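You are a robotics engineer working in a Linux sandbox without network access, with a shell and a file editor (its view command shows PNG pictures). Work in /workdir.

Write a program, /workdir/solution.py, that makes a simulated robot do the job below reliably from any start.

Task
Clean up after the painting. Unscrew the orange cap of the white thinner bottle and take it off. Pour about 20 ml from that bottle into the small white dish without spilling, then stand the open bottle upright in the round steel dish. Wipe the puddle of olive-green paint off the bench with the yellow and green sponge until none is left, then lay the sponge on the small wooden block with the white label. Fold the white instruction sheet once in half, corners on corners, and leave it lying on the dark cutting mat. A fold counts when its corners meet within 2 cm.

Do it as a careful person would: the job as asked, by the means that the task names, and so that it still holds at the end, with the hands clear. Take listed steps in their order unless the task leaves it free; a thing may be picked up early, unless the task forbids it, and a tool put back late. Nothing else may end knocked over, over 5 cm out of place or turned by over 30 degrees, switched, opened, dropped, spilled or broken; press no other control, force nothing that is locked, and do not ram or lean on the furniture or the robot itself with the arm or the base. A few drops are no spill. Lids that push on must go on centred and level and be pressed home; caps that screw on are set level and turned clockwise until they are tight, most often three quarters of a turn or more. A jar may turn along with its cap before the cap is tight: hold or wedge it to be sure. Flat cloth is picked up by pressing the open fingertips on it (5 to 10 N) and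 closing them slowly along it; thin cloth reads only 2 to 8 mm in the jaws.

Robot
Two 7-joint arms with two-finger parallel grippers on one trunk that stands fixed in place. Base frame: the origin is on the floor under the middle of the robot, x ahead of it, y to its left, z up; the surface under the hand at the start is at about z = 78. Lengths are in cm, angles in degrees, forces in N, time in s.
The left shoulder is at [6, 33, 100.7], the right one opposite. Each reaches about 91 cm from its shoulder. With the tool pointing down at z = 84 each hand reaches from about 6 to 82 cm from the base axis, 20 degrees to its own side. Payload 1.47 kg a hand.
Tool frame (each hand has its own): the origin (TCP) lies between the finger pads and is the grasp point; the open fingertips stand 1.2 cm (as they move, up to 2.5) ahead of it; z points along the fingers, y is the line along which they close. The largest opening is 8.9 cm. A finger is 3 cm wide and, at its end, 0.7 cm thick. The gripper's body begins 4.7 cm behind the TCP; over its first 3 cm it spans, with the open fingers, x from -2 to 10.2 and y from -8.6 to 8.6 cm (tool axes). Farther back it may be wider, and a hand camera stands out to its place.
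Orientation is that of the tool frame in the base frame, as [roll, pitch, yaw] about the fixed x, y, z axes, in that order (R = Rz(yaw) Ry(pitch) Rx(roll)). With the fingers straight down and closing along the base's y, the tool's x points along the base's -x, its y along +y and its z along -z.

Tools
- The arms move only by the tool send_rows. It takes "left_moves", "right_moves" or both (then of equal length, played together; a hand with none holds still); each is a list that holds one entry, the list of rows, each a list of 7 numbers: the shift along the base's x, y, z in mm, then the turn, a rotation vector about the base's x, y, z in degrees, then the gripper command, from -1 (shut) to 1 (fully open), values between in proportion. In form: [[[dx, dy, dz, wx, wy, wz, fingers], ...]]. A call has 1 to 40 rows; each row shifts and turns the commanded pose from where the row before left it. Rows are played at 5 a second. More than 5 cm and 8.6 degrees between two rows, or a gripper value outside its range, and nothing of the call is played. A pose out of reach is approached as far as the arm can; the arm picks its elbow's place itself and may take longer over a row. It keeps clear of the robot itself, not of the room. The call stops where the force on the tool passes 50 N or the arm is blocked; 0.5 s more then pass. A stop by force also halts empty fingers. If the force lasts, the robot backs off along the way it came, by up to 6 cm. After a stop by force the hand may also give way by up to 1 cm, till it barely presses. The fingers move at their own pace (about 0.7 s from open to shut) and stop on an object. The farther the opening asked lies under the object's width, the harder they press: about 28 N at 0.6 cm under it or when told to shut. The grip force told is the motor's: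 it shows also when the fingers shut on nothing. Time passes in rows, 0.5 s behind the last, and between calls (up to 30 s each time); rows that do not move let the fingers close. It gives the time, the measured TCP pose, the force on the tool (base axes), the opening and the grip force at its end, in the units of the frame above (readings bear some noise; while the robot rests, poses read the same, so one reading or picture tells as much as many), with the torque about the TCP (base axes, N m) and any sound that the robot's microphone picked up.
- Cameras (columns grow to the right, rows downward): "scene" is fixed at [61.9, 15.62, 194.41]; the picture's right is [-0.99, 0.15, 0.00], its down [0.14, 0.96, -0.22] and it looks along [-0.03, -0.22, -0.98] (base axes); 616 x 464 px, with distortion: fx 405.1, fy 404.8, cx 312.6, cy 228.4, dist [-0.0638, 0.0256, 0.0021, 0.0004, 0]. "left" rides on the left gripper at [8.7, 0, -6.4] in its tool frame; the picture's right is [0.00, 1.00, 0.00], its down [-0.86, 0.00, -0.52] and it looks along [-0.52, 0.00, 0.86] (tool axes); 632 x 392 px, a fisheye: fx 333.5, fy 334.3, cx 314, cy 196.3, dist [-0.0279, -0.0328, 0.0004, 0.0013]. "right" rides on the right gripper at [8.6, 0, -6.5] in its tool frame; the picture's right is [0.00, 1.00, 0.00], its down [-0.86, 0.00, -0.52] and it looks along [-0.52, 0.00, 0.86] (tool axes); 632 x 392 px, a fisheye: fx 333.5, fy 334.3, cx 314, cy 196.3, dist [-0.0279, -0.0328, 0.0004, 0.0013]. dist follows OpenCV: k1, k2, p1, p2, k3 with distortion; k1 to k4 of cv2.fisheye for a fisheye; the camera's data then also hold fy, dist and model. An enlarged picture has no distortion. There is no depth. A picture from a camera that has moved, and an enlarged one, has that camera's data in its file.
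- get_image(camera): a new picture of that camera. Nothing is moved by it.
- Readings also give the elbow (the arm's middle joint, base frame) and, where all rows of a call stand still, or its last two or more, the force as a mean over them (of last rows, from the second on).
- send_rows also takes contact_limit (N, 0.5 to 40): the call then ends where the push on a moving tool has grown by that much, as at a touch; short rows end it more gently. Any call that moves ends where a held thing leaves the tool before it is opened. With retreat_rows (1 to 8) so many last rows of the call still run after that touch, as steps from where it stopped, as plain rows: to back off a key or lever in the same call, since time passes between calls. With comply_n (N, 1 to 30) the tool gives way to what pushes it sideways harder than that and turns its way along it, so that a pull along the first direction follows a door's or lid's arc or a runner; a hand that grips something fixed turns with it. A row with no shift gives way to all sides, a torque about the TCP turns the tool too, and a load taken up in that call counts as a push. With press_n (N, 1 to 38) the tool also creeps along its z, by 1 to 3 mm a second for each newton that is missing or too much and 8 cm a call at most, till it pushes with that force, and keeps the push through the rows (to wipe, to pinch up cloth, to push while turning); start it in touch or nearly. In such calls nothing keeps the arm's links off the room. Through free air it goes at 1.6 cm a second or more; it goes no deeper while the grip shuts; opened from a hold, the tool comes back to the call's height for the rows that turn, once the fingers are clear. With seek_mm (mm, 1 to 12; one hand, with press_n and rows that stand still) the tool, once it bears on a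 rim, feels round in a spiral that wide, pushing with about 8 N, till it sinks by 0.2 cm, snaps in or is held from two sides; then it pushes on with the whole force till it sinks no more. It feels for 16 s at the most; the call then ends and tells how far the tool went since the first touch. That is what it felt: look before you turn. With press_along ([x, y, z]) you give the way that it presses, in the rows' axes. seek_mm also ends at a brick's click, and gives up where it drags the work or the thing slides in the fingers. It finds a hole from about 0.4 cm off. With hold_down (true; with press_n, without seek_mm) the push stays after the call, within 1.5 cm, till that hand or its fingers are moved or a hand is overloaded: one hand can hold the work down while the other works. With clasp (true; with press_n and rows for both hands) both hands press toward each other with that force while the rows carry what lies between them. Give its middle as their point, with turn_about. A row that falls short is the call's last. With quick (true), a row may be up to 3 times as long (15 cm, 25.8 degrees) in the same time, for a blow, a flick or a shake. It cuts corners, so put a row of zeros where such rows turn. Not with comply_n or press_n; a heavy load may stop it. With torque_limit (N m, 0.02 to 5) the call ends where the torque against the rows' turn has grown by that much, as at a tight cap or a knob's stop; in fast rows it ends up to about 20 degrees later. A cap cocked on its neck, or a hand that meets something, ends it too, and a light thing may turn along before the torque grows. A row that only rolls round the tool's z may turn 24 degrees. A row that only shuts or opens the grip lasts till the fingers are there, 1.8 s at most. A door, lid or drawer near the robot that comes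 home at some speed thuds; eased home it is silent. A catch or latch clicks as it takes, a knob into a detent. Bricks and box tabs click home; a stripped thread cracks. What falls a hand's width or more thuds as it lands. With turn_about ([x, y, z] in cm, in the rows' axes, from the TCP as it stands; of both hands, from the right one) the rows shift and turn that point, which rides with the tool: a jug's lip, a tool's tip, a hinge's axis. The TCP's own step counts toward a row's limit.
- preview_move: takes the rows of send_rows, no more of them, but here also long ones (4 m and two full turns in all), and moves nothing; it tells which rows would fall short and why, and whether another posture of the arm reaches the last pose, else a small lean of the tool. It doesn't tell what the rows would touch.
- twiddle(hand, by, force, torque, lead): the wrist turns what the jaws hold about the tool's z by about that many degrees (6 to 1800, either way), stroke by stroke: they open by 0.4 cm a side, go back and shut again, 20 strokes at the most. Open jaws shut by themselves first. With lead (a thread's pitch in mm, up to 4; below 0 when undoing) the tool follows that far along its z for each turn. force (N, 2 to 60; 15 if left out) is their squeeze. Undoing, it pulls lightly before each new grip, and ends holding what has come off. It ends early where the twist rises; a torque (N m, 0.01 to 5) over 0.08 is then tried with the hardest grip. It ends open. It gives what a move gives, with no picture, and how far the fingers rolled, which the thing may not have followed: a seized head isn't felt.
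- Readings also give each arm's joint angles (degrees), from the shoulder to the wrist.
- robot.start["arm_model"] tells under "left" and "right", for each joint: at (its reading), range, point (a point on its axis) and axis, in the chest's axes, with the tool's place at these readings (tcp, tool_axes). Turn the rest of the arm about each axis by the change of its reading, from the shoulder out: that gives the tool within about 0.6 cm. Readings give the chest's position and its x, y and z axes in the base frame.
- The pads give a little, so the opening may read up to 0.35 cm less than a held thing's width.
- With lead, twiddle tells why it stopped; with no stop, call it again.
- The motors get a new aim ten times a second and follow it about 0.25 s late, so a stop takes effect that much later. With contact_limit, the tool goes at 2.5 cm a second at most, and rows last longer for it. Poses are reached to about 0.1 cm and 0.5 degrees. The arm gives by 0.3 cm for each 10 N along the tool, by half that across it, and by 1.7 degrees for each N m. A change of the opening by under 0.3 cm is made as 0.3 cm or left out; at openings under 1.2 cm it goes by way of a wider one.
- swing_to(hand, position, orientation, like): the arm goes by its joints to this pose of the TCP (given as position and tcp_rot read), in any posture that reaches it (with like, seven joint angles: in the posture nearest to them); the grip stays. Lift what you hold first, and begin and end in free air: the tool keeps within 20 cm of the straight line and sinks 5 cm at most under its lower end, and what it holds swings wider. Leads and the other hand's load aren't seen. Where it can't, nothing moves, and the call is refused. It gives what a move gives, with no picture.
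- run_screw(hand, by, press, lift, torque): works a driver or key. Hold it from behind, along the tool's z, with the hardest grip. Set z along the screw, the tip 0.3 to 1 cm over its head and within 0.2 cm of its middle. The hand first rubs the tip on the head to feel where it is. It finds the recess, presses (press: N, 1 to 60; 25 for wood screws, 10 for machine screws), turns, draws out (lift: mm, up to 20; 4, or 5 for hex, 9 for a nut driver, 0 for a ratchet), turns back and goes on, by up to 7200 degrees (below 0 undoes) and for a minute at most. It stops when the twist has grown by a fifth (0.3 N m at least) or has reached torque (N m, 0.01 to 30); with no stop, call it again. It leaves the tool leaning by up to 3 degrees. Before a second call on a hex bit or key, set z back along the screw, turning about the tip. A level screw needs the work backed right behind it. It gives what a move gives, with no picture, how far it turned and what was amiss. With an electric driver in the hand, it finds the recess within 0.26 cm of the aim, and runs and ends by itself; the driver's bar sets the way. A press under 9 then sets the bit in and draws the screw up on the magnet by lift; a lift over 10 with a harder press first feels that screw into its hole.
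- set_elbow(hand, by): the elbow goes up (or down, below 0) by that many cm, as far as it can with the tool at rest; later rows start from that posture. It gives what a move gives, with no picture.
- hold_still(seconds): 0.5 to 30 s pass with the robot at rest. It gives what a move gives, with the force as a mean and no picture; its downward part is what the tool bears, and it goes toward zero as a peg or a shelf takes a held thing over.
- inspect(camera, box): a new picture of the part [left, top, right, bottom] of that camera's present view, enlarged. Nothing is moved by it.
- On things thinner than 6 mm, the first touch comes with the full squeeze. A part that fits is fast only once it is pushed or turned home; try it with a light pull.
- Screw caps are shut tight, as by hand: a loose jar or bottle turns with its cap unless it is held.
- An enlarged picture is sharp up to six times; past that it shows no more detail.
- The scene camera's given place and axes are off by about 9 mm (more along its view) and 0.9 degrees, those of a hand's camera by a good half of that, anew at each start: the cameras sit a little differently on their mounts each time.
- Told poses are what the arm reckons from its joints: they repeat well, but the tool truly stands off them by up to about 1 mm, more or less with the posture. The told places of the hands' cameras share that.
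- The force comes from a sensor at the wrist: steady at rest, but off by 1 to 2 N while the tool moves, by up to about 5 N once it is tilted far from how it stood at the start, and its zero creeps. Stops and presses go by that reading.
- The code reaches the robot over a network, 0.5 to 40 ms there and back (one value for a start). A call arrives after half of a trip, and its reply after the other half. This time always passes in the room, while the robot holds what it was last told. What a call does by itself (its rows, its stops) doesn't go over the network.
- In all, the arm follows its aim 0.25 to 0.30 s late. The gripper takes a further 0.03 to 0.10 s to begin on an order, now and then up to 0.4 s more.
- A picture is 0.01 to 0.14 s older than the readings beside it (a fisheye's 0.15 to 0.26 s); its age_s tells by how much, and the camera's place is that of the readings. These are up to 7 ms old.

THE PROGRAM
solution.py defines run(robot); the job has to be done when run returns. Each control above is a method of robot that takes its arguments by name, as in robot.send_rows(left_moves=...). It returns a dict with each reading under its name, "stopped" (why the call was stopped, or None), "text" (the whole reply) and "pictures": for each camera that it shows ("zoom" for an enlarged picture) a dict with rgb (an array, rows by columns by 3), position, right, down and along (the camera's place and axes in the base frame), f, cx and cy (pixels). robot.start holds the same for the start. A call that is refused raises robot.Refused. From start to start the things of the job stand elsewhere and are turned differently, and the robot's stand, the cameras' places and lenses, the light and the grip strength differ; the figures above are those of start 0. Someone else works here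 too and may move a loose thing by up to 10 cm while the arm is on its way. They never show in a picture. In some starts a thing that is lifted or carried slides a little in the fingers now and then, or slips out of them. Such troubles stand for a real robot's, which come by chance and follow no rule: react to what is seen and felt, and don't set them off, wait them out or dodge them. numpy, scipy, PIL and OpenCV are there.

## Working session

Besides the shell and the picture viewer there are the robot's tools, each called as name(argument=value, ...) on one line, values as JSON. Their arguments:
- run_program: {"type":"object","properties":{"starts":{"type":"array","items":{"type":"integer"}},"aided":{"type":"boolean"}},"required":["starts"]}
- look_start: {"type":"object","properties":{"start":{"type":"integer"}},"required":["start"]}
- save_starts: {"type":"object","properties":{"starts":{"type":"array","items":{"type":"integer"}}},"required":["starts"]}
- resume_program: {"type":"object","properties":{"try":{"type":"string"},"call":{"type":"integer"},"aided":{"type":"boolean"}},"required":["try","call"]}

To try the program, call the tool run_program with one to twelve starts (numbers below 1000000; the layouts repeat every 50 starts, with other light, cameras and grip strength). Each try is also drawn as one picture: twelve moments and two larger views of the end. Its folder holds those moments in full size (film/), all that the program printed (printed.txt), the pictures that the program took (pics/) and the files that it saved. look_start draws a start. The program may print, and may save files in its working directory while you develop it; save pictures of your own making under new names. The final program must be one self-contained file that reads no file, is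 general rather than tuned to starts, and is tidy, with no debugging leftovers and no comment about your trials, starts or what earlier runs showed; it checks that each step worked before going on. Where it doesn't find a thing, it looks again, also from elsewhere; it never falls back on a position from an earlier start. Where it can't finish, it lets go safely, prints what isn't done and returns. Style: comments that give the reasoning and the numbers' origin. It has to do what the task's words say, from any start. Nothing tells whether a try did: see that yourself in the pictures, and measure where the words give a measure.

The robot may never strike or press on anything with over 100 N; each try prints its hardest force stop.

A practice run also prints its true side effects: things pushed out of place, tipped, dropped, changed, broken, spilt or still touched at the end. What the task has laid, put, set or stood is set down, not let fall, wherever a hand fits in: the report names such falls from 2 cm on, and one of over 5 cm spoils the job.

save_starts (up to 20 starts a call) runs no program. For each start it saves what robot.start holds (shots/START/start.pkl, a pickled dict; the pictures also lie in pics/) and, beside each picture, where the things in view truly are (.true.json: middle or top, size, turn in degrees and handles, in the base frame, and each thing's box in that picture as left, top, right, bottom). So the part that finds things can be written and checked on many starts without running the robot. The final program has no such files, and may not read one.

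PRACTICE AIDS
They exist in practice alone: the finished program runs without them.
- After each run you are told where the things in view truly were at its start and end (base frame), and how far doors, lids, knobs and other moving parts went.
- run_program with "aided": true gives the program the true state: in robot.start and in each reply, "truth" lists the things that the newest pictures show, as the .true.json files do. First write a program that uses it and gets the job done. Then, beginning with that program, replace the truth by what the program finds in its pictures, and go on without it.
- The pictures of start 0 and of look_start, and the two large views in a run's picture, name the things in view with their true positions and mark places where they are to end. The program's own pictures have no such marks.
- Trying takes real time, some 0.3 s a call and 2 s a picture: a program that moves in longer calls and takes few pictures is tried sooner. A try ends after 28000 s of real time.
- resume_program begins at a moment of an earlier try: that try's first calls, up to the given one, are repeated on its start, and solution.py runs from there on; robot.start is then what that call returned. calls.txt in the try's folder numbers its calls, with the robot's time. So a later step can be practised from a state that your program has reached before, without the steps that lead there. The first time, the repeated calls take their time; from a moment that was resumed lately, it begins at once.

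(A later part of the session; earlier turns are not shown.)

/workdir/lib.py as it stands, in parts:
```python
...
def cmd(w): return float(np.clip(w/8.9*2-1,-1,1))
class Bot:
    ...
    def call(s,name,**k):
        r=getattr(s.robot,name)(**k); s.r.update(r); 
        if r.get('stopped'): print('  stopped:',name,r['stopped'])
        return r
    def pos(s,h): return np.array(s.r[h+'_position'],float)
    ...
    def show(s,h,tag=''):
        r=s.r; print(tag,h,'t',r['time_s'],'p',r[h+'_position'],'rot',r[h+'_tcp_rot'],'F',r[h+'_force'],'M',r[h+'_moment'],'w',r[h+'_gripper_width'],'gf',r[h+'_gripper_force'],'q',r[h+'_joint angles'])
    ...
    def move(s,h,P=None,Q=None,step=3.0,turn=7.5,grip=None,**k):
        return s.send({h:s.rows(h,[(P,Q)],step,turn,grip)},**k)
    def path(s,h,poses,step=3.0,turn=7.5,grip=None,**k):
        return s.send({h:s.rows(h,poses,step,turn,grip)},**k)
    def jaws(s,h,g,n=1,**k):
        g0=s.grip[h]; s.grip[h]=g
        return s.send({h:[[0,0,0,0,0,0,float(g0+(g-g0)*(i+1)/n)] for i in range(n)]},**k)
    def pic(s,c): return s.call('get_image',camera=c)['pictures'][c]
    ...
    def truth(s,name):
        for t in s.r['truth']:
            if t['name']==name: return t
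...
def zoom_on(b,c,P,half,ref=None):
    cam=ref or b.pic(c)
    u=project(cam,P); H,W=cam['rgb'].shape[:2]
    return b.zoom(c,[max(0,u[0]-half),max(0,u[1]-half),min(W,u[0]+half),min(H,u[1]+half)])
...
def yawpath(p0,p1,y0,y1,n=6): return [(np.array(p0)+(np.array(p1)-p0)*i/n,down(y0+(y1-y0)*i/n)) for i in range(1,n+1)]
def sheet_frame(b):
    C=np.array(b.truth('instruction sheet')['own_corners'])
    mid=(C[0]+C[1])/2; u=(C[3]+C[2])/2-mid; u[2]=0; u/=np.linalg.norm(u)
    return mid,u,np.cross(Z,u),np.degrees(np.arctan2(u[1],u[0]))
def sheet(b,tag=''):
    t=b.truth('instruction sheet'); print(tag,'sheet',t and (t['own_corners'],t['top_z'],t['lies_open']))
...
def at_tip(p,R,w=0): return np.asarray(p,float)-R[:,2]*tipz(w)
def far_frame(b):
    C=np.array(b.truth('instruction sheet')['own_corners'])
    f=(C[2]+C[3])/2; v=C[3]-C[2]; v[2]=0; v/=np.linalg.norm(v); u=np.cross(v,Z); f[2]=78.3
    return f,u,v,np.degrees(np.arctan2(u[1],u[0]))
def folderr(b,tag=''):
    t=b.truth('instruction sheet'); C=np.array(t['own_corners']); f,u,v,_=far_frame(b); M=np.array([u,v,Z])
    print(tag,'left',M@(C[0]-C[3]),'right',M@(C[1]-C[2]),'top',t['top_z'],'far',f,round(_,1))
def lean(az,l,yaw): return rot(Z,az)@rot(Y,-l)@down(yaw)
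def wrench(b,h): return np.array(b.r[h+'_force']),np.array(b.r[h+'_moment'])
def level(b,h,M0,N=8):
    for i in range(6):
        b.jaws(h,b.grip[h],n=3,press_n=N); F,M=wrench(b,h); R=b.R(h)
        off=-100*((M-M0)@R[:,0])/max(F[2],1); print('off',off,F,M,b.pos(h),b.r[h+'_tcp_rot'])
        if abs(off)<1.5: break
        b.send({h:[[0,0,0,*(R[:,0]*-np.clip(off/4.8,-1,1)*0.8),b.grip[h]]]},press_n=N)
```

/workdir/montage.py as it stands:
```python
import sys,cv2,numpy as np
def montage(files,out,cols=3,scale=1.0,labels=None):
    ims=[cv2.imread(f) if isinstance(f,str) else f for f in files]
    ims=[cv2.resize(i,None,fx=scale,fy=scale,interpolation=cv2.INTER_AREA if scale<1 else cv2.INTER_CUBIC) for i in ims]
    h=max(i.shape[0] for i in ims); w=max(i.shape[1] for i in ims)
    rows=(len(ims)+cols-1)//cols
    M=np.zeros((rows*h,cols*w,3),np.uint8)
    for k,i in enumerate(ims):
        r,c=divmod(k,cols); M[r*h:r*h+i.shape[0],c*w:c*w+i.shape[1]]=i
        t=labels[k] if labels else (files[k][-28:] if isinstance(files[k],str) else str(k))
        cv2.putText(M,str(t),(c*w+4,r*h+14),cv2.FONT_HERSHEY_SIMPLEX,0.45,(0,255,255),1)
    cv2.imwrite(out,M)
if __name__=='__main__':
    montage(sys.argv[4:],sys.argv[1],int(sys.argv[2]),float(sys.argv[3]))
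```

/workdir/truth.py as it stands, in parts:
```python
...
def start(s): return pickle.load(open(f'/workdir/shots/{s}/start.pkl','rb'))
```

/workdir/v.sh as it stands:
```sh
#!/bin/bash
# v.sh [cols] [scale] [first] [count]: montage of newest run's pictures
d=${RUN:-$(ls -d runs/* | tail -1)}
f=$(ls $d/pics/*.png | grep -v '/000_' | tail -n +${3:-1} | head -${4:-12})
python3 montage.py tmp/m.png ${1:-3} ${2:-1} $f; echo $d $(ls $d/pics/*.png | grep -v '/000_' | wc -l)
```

View /workdir/tmp/m.png

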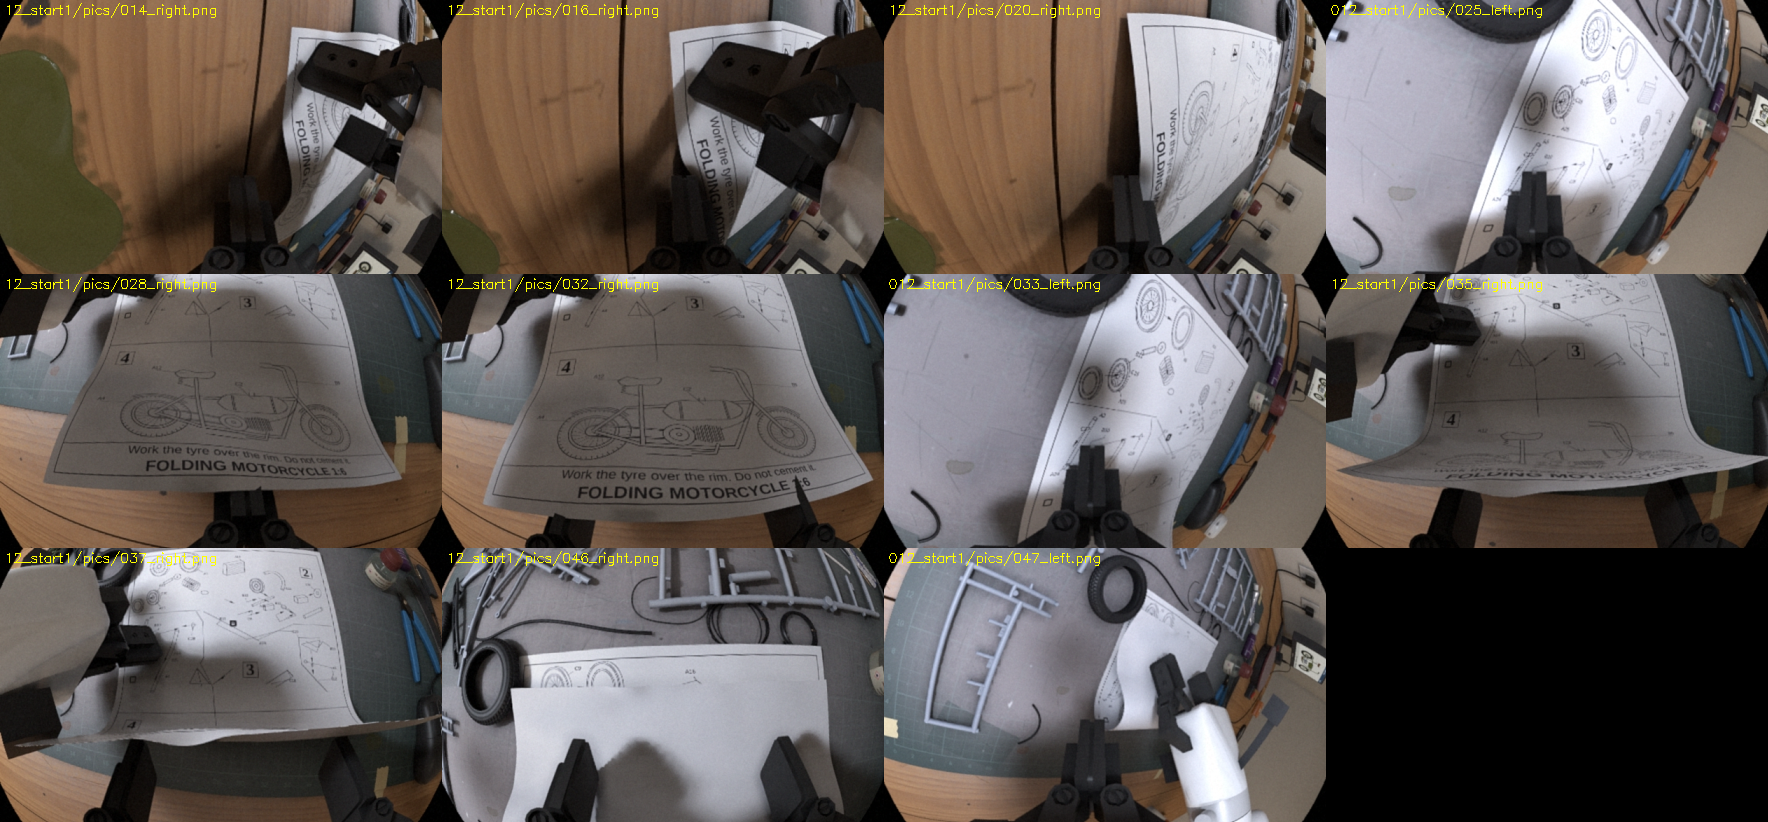

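```bash
cd /workdir; cat > solution.py <<'E'
import sys; sys.path.insert(0,'/workdir')
from lib import *
def run(robot):
    b=Bot(robot); b.grip['right']=1
    f,u,v,yaw=far_frame(b); mid=f-u*29.5
    S=lambda s,y,z=0: mid+u*s+v*y+Z*z
    b.move('right',b.pos('right')+u*2.3,step=0.5); folderr(b)
    b.move('right',b.pos('right')-Z*1.5,step=0.4,contact_limit=3); folderr(b); b.show('right'); b.pic('right')
    RA=lean(yaw-70,40,270)
    b.move('left',at_tip(S(24,14,6),RA),RA); b.move('left',at_tip(S(24.5,8.8,2),RA),RA,contact_limit=3); b.show('left')
    b.move('left',b.pos('left')-2*Z,step=0.5,contact_limit=4); b.move('left',b.pos('left')-0.2*Z); b.show('left'); ref=b.pic('left'); folderr(b)
    b.move('right',b.pos('right')+Z*5-u*3-v*3,step=1);  folderr(b); b.pic('left')
    RB=lean(yaw+15,25,-90)
    b.move('right',at_tip(S(17,-2,8),RB),RB,grip=-1); b.show('right');  folderr(b)
    for y in (2,5,-1,-4,-7,-9):
        b.path('right',[(at_tip(S(19,y,5),RB),RB),(at_tip(S(16.2,y,1.2),RB),RB)],step=1)
        b.move('right',at_tip(S(15,y,-0.2),RB),RB,step=0.5,contact_limit=8); b.show('right'); folderr(b,y)
        if y in (2,-4,-9): b.pic('left'); b.pic('right')
        b.move('right',b.pos('right')+Z*4)
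    b.move('left',b.pos('left')+Z*2,step=1); b.move('left',b.pos('left')+Z*8+v*8); folderr(b); b.move('right',b.pos('right')+Z*8-v*12)
    b.call('hold_still',seconds=5); folderr(b); b.pic('left'); b.pic('right')
E
```

```text
(no output)
```

resume_program(try="runs/012_start1", call=39, aided=true)

```text
start 1: the program ran to its end; ended at 107 s after 41 calls; force stops 0; side effects: sponge was laid on the spill, not wiped over it; picture: runs/013_start1/film.png
truly, at the start (base frame, cm): thinner bottle middle [42.9, -27.0, 83.8], turned 173.0 degrees; white mixing dish middle [32.6, -21.9, 79.1], turned -138.0 degrees; dish top [45.3, 39.7, 79.4], turned 33.0 degrees; sponge middle [30.8, 33.6, 79.6]; wooden display base middle [33.2, -34.9, 78.9], turned 180.0 degrees; instruction sheet middle [65.7, -2.5, 78.3], its own corners [[50.2, 6.8, 78.0], [51.7, -13.9, 78.0], [81.1, -11.8, 78.3], [79.6, 8.9, 78.4]], 100% lying open; cutting mat top [75.3, -1.2, 78.3], turned -90.0 degrees; thinner cap middle [42.9, -27.0, 89.2], turned 173.0 degrees; timer dial middle [57.5, -38.5, 82.8], turned to 0.0 degrees (shut 0.0, open 355.0); black computer mouse middle [63.0, -26.9, 80.1], turned -87.0 degrees; kitchen timer middle [57.5, -38.5, 79.7], turned -90.0 degrees; left mouse button middle [65.3, -25.0, 81.0], turned to -0.0 degrees (shut 0.0, open 2.0); right mouse button middle [65.6, -28.5, 81.0], turned to -0.0 degrees (shut 0.0, open 2.0); steel parts dish middle [45.3, 39.7, 80.1], turned 33.0 degrees; narrow sprue middle [69.8, 20.7, 78.7], turned -90.0 degrees
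truly, at the end (base frame, cm): thinner bottle middle [42.9, -27.0, 83.8], turned 173.0 degrees; white mixing dish middle [32.6, -21.9, 79.1], turned -138.0 degrees; dish top [45.3, 39.7, 79.4], turned 33.0 degrees; sponge middle [30.8, 33.6, 79.6]; wooden display base middle [33.2, -34.9, 78.9], turned 180.0 degrees; instruction sheet middle [74.3, -1.3, 78.7], its own corners [[80.9, 8.6, 80.3], [80.9, -12.0, 78.4], [82.8, -10.9, 78.3], [81.3, 9.8, 78.4]], 53% lying open; cutting mat top [75.3, -1.2, 78.3], turned -90.0 degrees; left mouse button middle [65.3, -25.0, 81.0], turned to -0.0 degrees (shut 0.0, open 2.0); narrow sprue middle [69.8, 20.7, 78.7], turned -90.0 degrees; black rubber tyre middle [79.2, 12.4, 79.0]; scroll wheel middle [66.2, -26.8, 80.2], turned to 0.0 degrees (shut 0.0, open 360.0); right mouse button middle [65.6, -28.5, 81.0], turned to -0.0 degrees (shut 0.0, open 2.0); blue sprue nippers middle [75.9, -23.1, 78.7], turned -90.0 degrees; black computer mouse middle [63.0, -26.9, 80.1], turned -87.0 degrees; short sprue middle [84.5, 16.4, 78.7], turned -90.0 degrees; nipper handle middle [75.9, -26.9, 78.7], turned to -0.0 degrees (shut 0.0, open 18.0)
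truly, parts that move: timer dial turns from 0 (shut) to 355 (open) degrees: 0 at the start, 0 to 0 on the way, 0 at the end; left mouse button turns from 0 (shut) to 2 (open) degrees: -0 at the start, -0 to -0 on the way, -0 at the end; right mouse button turns from 0 (shut) to 2 (open) degrees: -0 at the start, -0 to -0 on the way, -0 at the end; nipper handle turns from 0 (shut) to 18 (open) degrees: -0 at the start, -0 to -0 on the way, -0 at the end; scroll wheel turns from 0 (shut) to 360 (open) degrees: 0 at the start, 0 to 0 on the way, 0 at the end
7, 81.9, 36.7, 29.6, 7.9]
  stopped: send_rows stopped in row 4 (left hand): the force on the tool changed by as much as was asked; the commanded pose now lies on the row's line, as far along as the tool got
 left t 60.0 p [75.63, 9.25, 80.54] rot [139.6, 0.1, 27.5] F [-0.2, 0.6, 3.8] M [0.04, 0.14, -0.08] w 0.0 gf 22.7 q [-0.1, 51.6, 19.3, 81.4, 37.1, 28.2, 6.4]
 left [-0.29 -0.67  0.5 ] right [-1.19 -0.66 -0.1 ] top 82.2 far [82.5 -0.3 78.3] 7.2
 left [-0.27 -0.57  0.1 ] right [-0.77 -0.51  1.  ] top 84.0 far [82.5 -0.3 78.3] 7.2
 right t 65.6 p [69.28, -4.3, 88.74] rot [155.2, -0.1, 112.7] F [0.2, 0.2, -1.5] M [-0.01, -0.04, -0.01] w 0.0 gf 23.5 q [-8.9, 41.0, 41.6, 91.8, -43.9, 36.1, -61.6]
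 left [-0.27 -0.57  0.1 ] right [-0.76 -0.41  1.5 ] top 84.4 far [82.5 -0.3 78.3] 7.2
 right t 69.8 p [66.94, -0.5, 80.82] rot [154.4, -0.2, 112.2] F [1.9, 1.9, 2.6] M [-0.05, -0.07, -0.02] w 0.0 gf 22.2 q [-0.8, 46.6, 34.2, 93.8, -54.1, 28.0, -48.4]
2 left [-0.54 -1.14  0.3 ] right [-3.2  1.   6.5] top 86.6 far [82.45 -0.25 78.3 ] 7.0
 right t 75.1 p [66.55, 2.37, 80.81] rot [154.9, 0.2, 112.2] F [2.0, 0.6, 1.8] M [-0.02, -0.1, -0.04] w 0.0 gf 22.7 q [3.8, 48.0, 33.1, 90.1, -53.1, 30.5, -47.3]
5 left [-0.42 -1.06  0.1 ] right [-2.45  0.57  6.2 ] top 85.2 far [82.35 -0.35 78.3 ] 6.3
 right t 80.6 p [67.36, -3.53, 80.79] rot [154.7, 0.2, 112.4] F [3.4, 1.9, 3.8] M [-0.02, -0.12, -0.02] w 0.0 gf 22.7 q [-4.2, 45.1, 34.2, 96.5, -53.2, 26.5, -51.3]
-1 left [-0.51 -1.16  0.3 ] right [-2.47 -0.67  1.4 ] top 82.7 far [82.15 -0.35 78.3 ] 5.3
 right t 85.8 p [67.73, -6.42, 80.8] rot [154.7, 0.3, 112.3] F [2.0, 1.4, 2.7] M [-0.02, -0.15, -0.05] w 0.0 gf 22.6 q [-8.5, 44.2, 35.4, 98.9, -53.5, 25.3, -53.5]
-4 left [-0.48 -1.07  0.2 ] right [-2.08 -0.94  0.3 ] top 80.6 far [82.1  -0.55 78.3 ] 4.4
 right t 91.2 p [68.14, -9.47, 80.8] rot [154.6, -0.2, 112.7] F [2.4, 2.6, 2.7] M [-0.08, -0.14, -0.08] w 0.0 gf 22.3 q [-12.5, 43.2, 35.7, 101.3, -51.5, 23.1, -57.8]
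-7 left [-0.47 -0.97  0.5 ] right [-2.17 -0.96  1.3 ] top 81.0 far [82.   -0.65 78.3 ] 3.9
 right t 96.1 p [68.42, -11.47, 80.77] rot [154.9, -0.1, 112.3] F [1.3, 0.9, 1.9] M [-0.02, -0.1, -0.04] w 0.0 gf 22.2 q [-14.4, 42.6, 35.6, 102.2, -49.9, 22.6, -60.3]
-9 left [-0.46 -0.97  0.5 ] right [-2.07 -0.97  1.2 ] top 81.1 far [81.95 -0.65 78.3 ] 3.6
 left [-0.49 -1.17  1.9 ] right [-1.97 -0.96  0.1 ] top 80.5 far [82.05 -0.55 78.3 ] 4.1
 left [-0.49 -1.17  1.9 ] right [-1.97 -0.96  0.1 ] top 80.5 far [82.05 -0.55 78.3 ] 4.1
```

```bash
cd /workdir; ./v.sh 4 0.7 2; tail -1 $(ls -d runs/* | tail -1)/calls.txt
```

```text
runs/013_start1 12
80 107.1 s get_image
```

View /workdir/tmp/m.png

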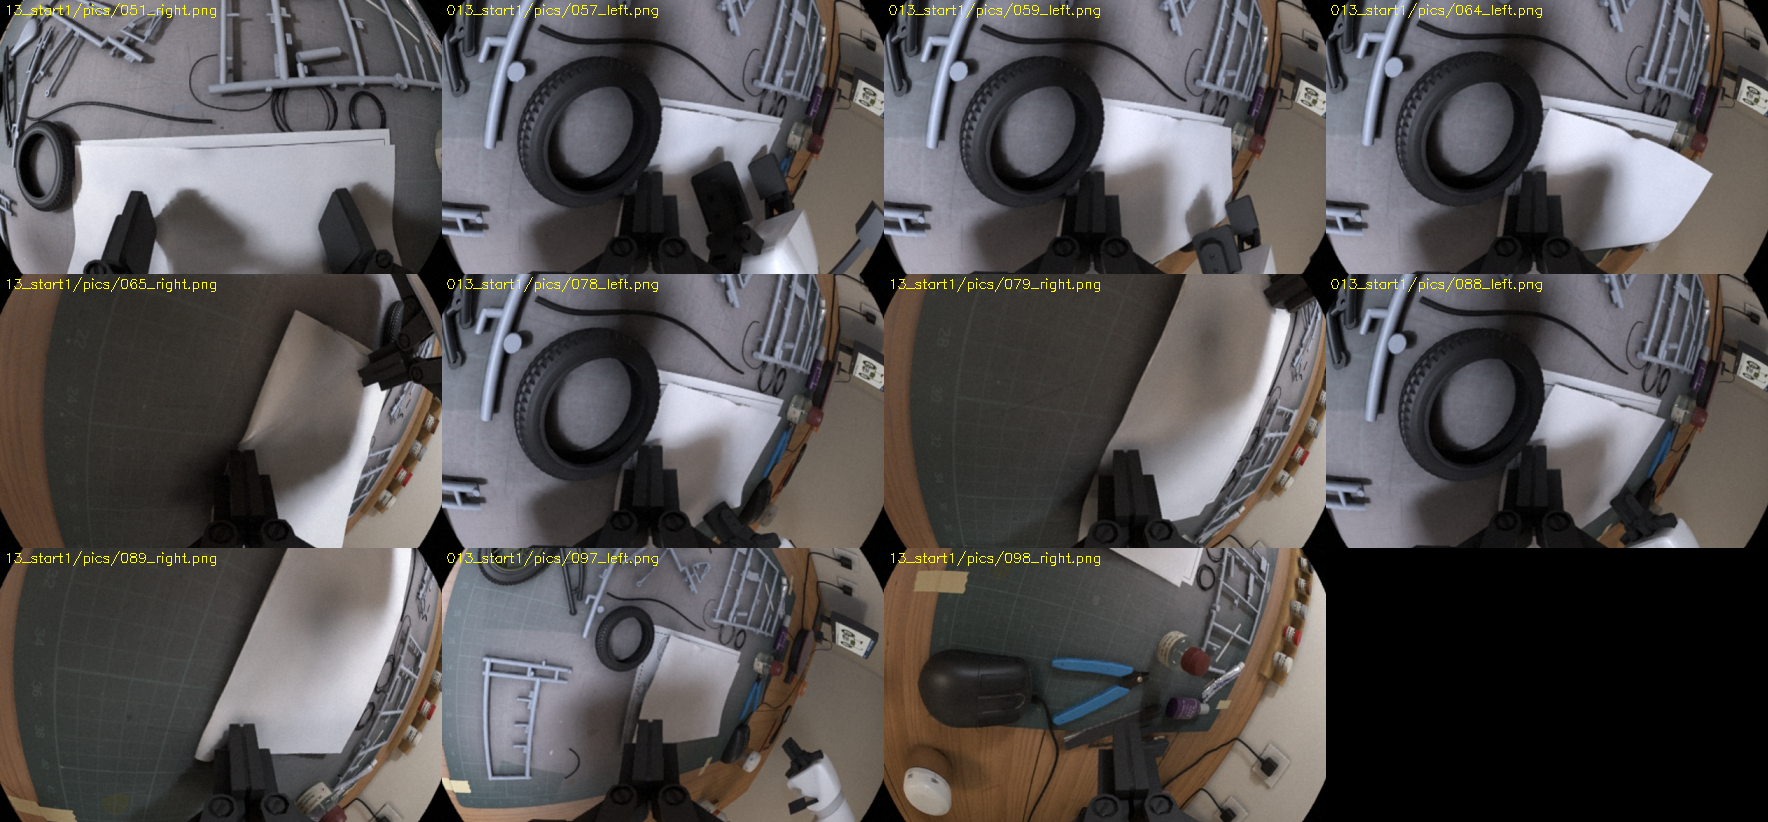

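```bash
cd /workdir; cat > solution.py <<'E'
import sys; sys.path.insert(0,'/workdir')
from lib import *
def run(robot):
    b=Bot(robot)
    sc=robot.start['pictures']['scene']
    mid,u,v,yaw=sheet_frame(b)
    S=lambda s,y,z=0: mid+u*s+v*y+Z*z
    p=S(4.5,0)
    b.path('left',yawpath(b.pos('left'),[p[0],p[1],92],0,yaw+180))
    b.move('left',[p[0],p[1],80.5])
    M0=wrench(b,'left')[1]
    b.move('left',[p[0],p[1],78],step=0.5,contact_limit=3)
    b.move('left',b.pos('left')-2*u-1.5*v,step=0.5,press_n=3); sheet(b)
    mid,u,v,yaw=sheet_frame(b)
    level(b,'left',M0)
    b.jaws('left',cmd(7.2),n=6,press_n=8); b.show('left'); sheet(b)
    RB=lean(yaw,45,-90); d=u
    b.path('right',yawpath(b.pos('right'),[34,-12,100],0,-90),grip=-1)
    b.move('right',at_tip(S(-5,0,8),RB),RB)
    b.move('right',at_tip(S(-2.5,0,0.75),RB),RB); b.pic('right')
    b.move('right',b.pos('right')+d*3.6,step=1); b.show('right'); b.pic('right')
    b.move('left',b.pos('left')+Z*2,step=1); b.move('left',b.pos('left')+Z*6+u*2+v*2,grip=-1);  sheet(b); b.pic('right')
    f,u,v,yaw=far_frame(b); mid=f-u*29.5; folderr(b)
    RA=lean(yaw-65,40,270)
    b.move('left',at_tip(S(20,7.5,6),RA),RA);b.move('left',at_tip(S(20,7.5,1.5),RA),RA); b.move('left',b.pos('left')-2*Z,step=0.5,contact_limit=4); b.move('left',b.pos('left')-0.3*Z); b.show('left')
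    RB=lean(yaw,45,-90)
    b.move('right',at_tip(S(3,0,2.5),RB),RB,step=1); folderr(b)
    RB=lean(yaw,40,-180)
    b.move('right',at_tip(S(3.5,0,3.5),RB),RB,step=1); folderr(b)
    b.move('right',at_tip(S(3.5,0,3.5),RB,8.9),RB,grip=1); b.jaws('right',1); folderr(b); b.pic('right')
    for s,z in [(7,5),(10,7.5)]:
        b.move('right',at_tip(S(s,0,z),RB,8.9),RB,step=1); folderr(b,(s,z))
    b.move('left',b.pos('left')+Z*2,step=1); b.move('left',b.pos('left')+Z*6+v*10)
    for s,z in [(15,8.5),(19,7.5),(22.5,4.5),(23.5,1.5)]:
        b.move('right',at_tip(S(s,0,z),RB,8.9),RB,step=1)
    folderr(b); b.pic('right')
    C=np.array(b.truth('instruction sheet')['own_corners']); e=(C[2]+C[3]-C[0]-C[1])/2; e[2]=0
    b.move('right',b.pos('right')+e,step=0.5); folderr(b)
    b.move('right',b.pos('right')-Z*1.5,step=0.4,contact_limit=3); folderr(b); b.pic('right')
    f,u,v,yaw=far_frame(b); mid=f-u*29.5
    RA=lean(yaw-70,40,270)
    b.move('left',at_tip(S(25,14,6),RA),RA); b.move('left',at_tip(S(25.5,8.6,2),RA),RA,contact_limit=3)
    b.move('left',b.pos('left')-2*Z,step=0.5,contact_limit=4); b.move('left',b.pos('left')-0.5*Z); b.show('left'); folderr(b)
    b.move('right',b.pos('right')+Z*5-u*2-v*2,step=1);  folderr(b)
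    RB=lean(yaw,25,-90)
    b.move('right',at_tip(S(17,-2,8),RB),RB,grip=-1); folderr(b)
    for s,y in [(17.2,0),(17.2,-6),(17.2,6),(15.8,6),(15.8,3),(15.8,0),(15.8,-3),(15.8,-6),(15.8,-9)]:
        b.path('right',[(at_tip(S(s+0.7,y,5 if s>17 else 3),RB),RB),(at_tip(S(s,y,0.9),RB),RB)],step=1.5)
        b.move('right',at_tip(S(s,y,-0.1),RB),RB,step=0.5); b.show('right'); folderr(b,(s,y))
        if y in (0,-9): b.pic('right')
        b.move('right',b.pos('right')+Z*3)
    b.move('left',b.pos('left')+Z*2,step=1); b.move('left',b.pos('left')+Z*8+v*8); folderr(b); b.move('right',b.pos('right')+Z*8-v*12)
    b.call('hold_still',seconds=2); folderr(b); b.pic('left'); zoom_on(b,'scene',S(22,0),60,sc)
E
```

```text
(no output)
```

run_program(starts=[1], aided=true)

```text
start 1: the program ran to its end; ended at 105 s after 78 calls; force stops 0; side effects: sponge was laid on the spill, not wiped over it; picture: runs/014_start1/film.png
truly, at the start (base frame, cm): thinner bottle middle [42.9, -27.0, 83.8], turned 173.0 degrees; white mixing dish middle [32.6, -21.9, 79.1], turned -138.0 degrees; dish top [45.3, 39.7, 79.4], turned 33.0 degrees; sponge middle [30.8, 33.6, 79.6]; wooden display base middle [33.2, -34.9, 78.9], turned 180.0 degrees; instruction sheet middle [65.7, -2.5, 78.3], its own corners [[50.2, 6.8, 78.0], [51.7, -13.9, 78.0], [81.1, -11.8, 78.3], [79.6, 8.9, 78.4]], 100% lying open; cutting mat top [75.3, -1.2, 78.3], turned -90.0 degrees; thinner cap middle [42.9, -27.0, 89.2], turned 173.0 degrees; timer dial middle [57.5, -38.5, 82.8], turned to 0.0 degrees (shut 0.0, open 355.0); black computer mouse middle [63.0, -26.9, 80.1], turned -87.0 degrees; kitchen timer middle [57.5, -38.5, 79.7], turned -90.0 degrees; left mouse button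 middle [65.3, -25.0, 81.0], turned to -0.0 degrees (shut 0.0, open 2.0); right mouse button middle [65.6, -28.5, 81.0], turned to -0.0 degrees (shut 0.0, open 2.0); steel parts dish middle [45.3, 39.7, 80.1], turned 33.0 degrees; narrow sprue middle [69.8, 20.7, 78.7], turned -90.0 degrees
truly, at the end (base frame, cm): thinner bottle middle [42.9, -27.0, 83.8], turned 173.0 degrees; white mixing dish middle [32.6, -21.9, 79.1], turned -138.0 degrees; sponge middle [30.8, 33.6, 79.6]; wooden display base middle [33.2, -34.9, 78.9], turned 180.0 degrees; instruction sheet middle [72.9, -3.0, 78.7], its own corners [[79.3, 7.4, 78.3], [80.1, -12.5, 78.3], [81.5, -12.4, 78.3], [79.4, 8.3, 78.3]], 52% lying open; cutting mat top [75.3, -1.2, 78.3], turned -90.0 degrees; left mouse button middle [65.3, -25.0, 81.0], turned to -0.0 degrees (shut 0.0, open 2.0); right mouse button middle [65.6, -28.5, 81.0], turned to -0.0 degrees (shut 0.0, open 2.0); scroll wheel middle [66.2, -26.8, 80.2], turned to 0.0 degrees (shut 0.0, open 360.0); black rubber tyre middle [78.7, 12.2, 79.0]; black computer mouse middle [63.0, -26.9, 80.1], turned -87.0 degrees; narrow sprue middle [69.8, 20.7, 78.7], turned -90.0 degrees; blue sprue nippers middle [75.9, -23.1, 78.7], turned -90.0 degrees; curved black tubing middle [65.0, 13.8, 78.4]; nipper handle middle [75.9, -26.9, 78.7], turned to -0.0 degrees (shut 0.0, open 18.0); short sprue middle [84.5, 16.4, 78.7], turned -90.0 degrees
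truly, parts that move: timer dial turns from 0 (shut) to 355 (open) degrees: 0 at the start, 0 to 0 on the way, 0 at the end; left mouse button turns from 0 (shut) to 2 (open) degrees: -0 at the start, -0 to -0 on the way, -0 at the end; right mouse button turns from 0 (shut) to 2 (open) degrees: -0 at the start, -0 to -0 on the way, -0 at the end; nipper handle turns from 0 (shut) to 18 (open) degrees: -0 at the start, -0 to -0 on the way, -0 at the end; scroll wheel turns from 0 (shut) to 360 (open) degrees: 0 at the start, 0 to 0 on the way, 0 at the end
.7, -0.4, 95.7] F [-0.9, -0.1, 2.5] M [-0.1, -0.08, -0.04] w 0.0 gf 22.5 q [0.6, 44.3, 31.6, 94.5, -57.8, 32.4, -29.3]
(17.2, 0) left [-0.31 -1.07  0.1 ] right [-1.41 -0.06  0.  ] top 80.1 far [80.55 -2.05 78.3 ] 5.8
 right t 71.0 p [67.96, -9.46, 80.8] rot [155.1, 0.0, 96.2] F [-1.3, -0.1, 2.5] M [0.0, -0.07, -0.01] w 0.0 gf 22.6 q [-6.1, 41.2, 31.1, 99.9, -56.0, 28.2, -35.1]
(17.2, -6) left [-0.31 -1.07  0.1 ] right [-1.53 -0.25  0.1 ] top 79.9 far [80.55 -2.05 78.3 ] 5.8
 right t 76.1 p [66.71, 2.55, 80.8] rot [155.2, -0.1, 96.1] F [-1.3, -0.6, 3.3] M [-0.09, -0.03, -0.03] w 0.0 gf 22.7 q [8.5, 48.4, 30.9, 86.5, -56.2, 37.5, -28.0]
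(17.2, 6) left [-0.31 -1.07  0.1 ] right [-1.51 -0.05  0.  ] top 80.3 far [80.55 -2.05 78.3 ] 5.8
 right t 79.2 p [65.43, 2.35, 80.82] rot [154.9, -0.1, 95.9] F [1.6, 0.2, 1.9] M [0.01, -0.14, 0.01] w 0.0 gf 22.7 q [7.3, 46.6, 31.9, 90.1, -58.4, 36.6, -25.1]
(15.8, 6) left [-0.3  -0.97  0.4 ] right [-1.68  0.27  1.2 ] top 83.4 far [80.55 -2.05 78.3 ] 5.8
 right t 82.7 p [65.79, -0.62, 80.96] rot [154.6, 0.0, 95.9] F [1.0, 0.2, 3.8] M [-0.06, -0.11, 0.0] w 0.0 gf 23.0 q [4.3, 44.0, 31.1, 94.2, -58.1, 33.8, -26.3]
(15.8, 3) left [-0.31 -1.07  0.2 ] right [-1.48  0.25  0.5 ] top 81.4 far [80.55 -2.05 78.3 ] 5.8
 right t 86.4 p [66.05, -3.54, 80.88] rot [154.8, 0.1, 95.8] F [0.1, -0.4, 3.4] M [-0.02, -0.11, -0.01] w 0.0 gf 22.6 q [1.2, 41.9, 30.5, 97.6, -57.5, 31.4, -28.2]
(15.8, 0) left [-0.21 -1.08  0.1 ] right [-1.52 -0.15  0.  ] top 80.3 far [80.55 -2.05 78.3 ] 5.8
 right t 90.2 p [66.35, -6.58, 80.84] rot [154.6, -0.5, 96.2] F [-0.4, 0.5, 3.0] M [-0.03, -0.09, -0.02] w 0.0 gf 22.5 q [-3.6, 40.6, 31.5, 100.8, -58.4, 28.6, -30.0]
(15.8, -3) left [-0.21 -1.08  0.1 ] right [-1.62 -0.14  0.  ] top 80.5 far [80.55 -2.05 78.3 ] 5.8
 right t 93.7 p [66.61, -9.57, 80.83] rot [154.8, 0.2, 96.1] F [-1.1, -0.2, 2.2] M [-0.06, -0.06, -0.03] w 0.0 gf 22.0 q [-6.4, 39.1, 31.0, 103.2, -57.5, 27.0, -32.7]
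(15.8, -6) left [-0.21 -1.08  0.1 ] right [-1.52 -0.15  0.  ] top 81.4 far [80.55 -2.05 78.3 ] 5.8
 right t 97.4 p [66.85, -12.52, 80.79] rot [154.6, -0.4, 95.6] F [-1.5, -0.7, 3.3] M [-0.09, -0.05, -0.04] w 0.0 gf 22.8 q [-10.9, 38.2, 32.0, 105.6, -58.2, 24.9, -34.0]
(15.8, -9) left [-0.3  -1.08  0.1 ] right [-1.63 -0.24  0.  ] top 81.3 far [80.6  -2.05 78.3 ] 5.5
 left [-0.19 -0.89  0.  ] right [-1.4   0.04  0.  ] top 80.2 far [80.45 -2.05 78.3 ] 5.8
 left [-0.19 -0.89  0.  ] right [-1.4   0.04  0.  ] top 80.2 far [80.45 -2.05 78.3 ] 5.8
```

```bash
cd /workdir; ./v.sh 4 0.7; grep -v '^ \|^off' $(ls -d runs/* | tail -1)/printed.txt | head -16; grep 'sheet\|^off\|^ left' $(ls -d runs/* | tail -1)/printed.txt | head -14
```

```text
runs/014_start1 11
(7, 5) left [-21.38  -0.23  10.3 ] right [-19.92   1.01  10.6 ] top 88.9 far [79.65 -3.   78.3 ] 6.9
(10, 7.5) left [-17.09  -0.55  12.6 ] right [-15.72   0.8   11.9 ] top 91.0 far [79.65 -3.   78.3 ] 6.9
(17.2, 0) left [-0.31 -1.07  0.1 ] right [-1.41 -0.06  0.  ] top 80.1 far [80.55 -2.05 78.3 ] 5.8
(17.2, -6) left [-0.31 -1.07  0.1 ] right [-1.53 -0.25  0.1 ] top 79.9 far [80.55 -2.05 78.3 ] 5.8
(17.2, 6) left [-0.31 -1.07  0.1 ] right [-1.51 -0.05  0.  ] top 80.3 far [80.55 -2.05 78.3 ] 5.8
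(15.8, 6) left [-0.3  -0.97  0.4 ] right [-1.68  0.27  1.2 ] top 83.4 far [80.55 -2.05 78.3 ] 5.8
(15.8, 3) left [-0.31 -1.07  0.2 ] right [-1.48  0.25  0.5 ] top 81.4 far [80.55 -2.05 78.3 ] 5.8
(15.8, 0) left [-0.21 -1.08  0.1 ] right [-1.52 -0.15  0.  ] top 80.3 far [80.55 -2.05 78.3 ] 5.8
(15.8, -3) left [-0.21 -1.08  0.1 ] right [-1.62 -0.14  0.  ] top 80.5 far [80.55 -2.05 78.3 ] 5.8
(15.8, -6) left [-0.21 -1.08  0.1 ] right [-1.52 -0.15  0.  ] top 81.4 far [80.55 -2.05 78.3 ] 5.8
(15.8, -9) left [-0.3  -1.08  0.1 ] right [-1.63 -0.24  0.  ] top 81.3 far [80.6  -2.05 78.3 ] 5.5
 sheet ([[48.5, 5.2, 78.0], [49.9, -15.5, 78.0], [79.3, -13.6, 78.3], [77.9, 7.2, 78.4]], 78.4, 1.0)
off -1.1588845407885386 [-0.5  1.5  8. ] [ 0.1   0.07 -0.01] [53.58 -4.84 79.28] [180.0, -0.1, 4.3]
 left t 15.4 p [53.64, -4.96, 79.85] rot [-180.0, -0.4, 4.4] F [0.4, 0.0, 8.5] M [0.17, 0.07, -0.02] w 7.32 gf 3.3 q [44.2, 37.8, -6.8, 92.6, 5.1, 49.5, 39.8]
 sheet ([[48.6, 4.3, 78.6], [49.8, -14.8, 78.8], [79.1, -13.8, 78.3], [77.7, 6.9, 78.4]], 80.5, 0.98)
 sheet ([[49.2, 4.8, 79.6], [51.1, -14.1, 82.3], [79.7, -14.1, 78.3], [78.6, 6.6, 78.4]], 82.3, 0.99)
 left [-29.45  -0.24   1.2 ] right [-28.56   1.52   4.  ] top 82.3 far [79.15 -3.75 78.3 ] 3.0
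 left t 31.2 p [68.5, 4.7, 80.55] rot [140.0, -0.1, 28.3] F [-0.6, 0.8, 5.3] M [0.05, 0.15, -0.06] w 0.0 gf 16.5 q [9.1, 41.1, 14.9, 97.5, 55.3, 20.5, -2.9]
 left [-27.9   -0.66   3.4 ] right [-26.78   1.17   5.8 ] top 84.1 far [79.25 -3.6  78.3 ] 3.6
 left [-27.76  -0.29   7.  ] right [-25.25   1.66   9.8 ] top 88.1 far [79.2  -3.65 78.3 ] 3.3
 left [-27.11  -0.13   6.9 ] right [-25.33   1.26   9.1 ] top 87.4 far [79.65 -3.   78.3 ] 6.9
 left [-0.68 -1.32  0.  ] right [-2.3  -0.61  0.  ] top 79.9 far [79.75 -2.9  78.3 ] 7.5
 left [-0.32 -1.07  0.  ] right [-1.65 -0.32  0.  ] top 80.0 far [80.55 -2.05 78.3 ] 6.3
 left [-0.32 -1.07  0.2 ] right [-1.43 -0.25  0.  ] top 80.4 far [80.6  -2.05 78.3 ] 6.1
 left t 59.1 p [75.08, 7.54, 80.56] rot [139.8, -0.2, 26.1] F [-2.0, 0.9, 7.1] M [-0.01, 0.12, -0.07] w 0.0 gf 16.6 q [7.4, 50.6, 10.9, 80.3, 46.1, 31.1, 2.0]
```

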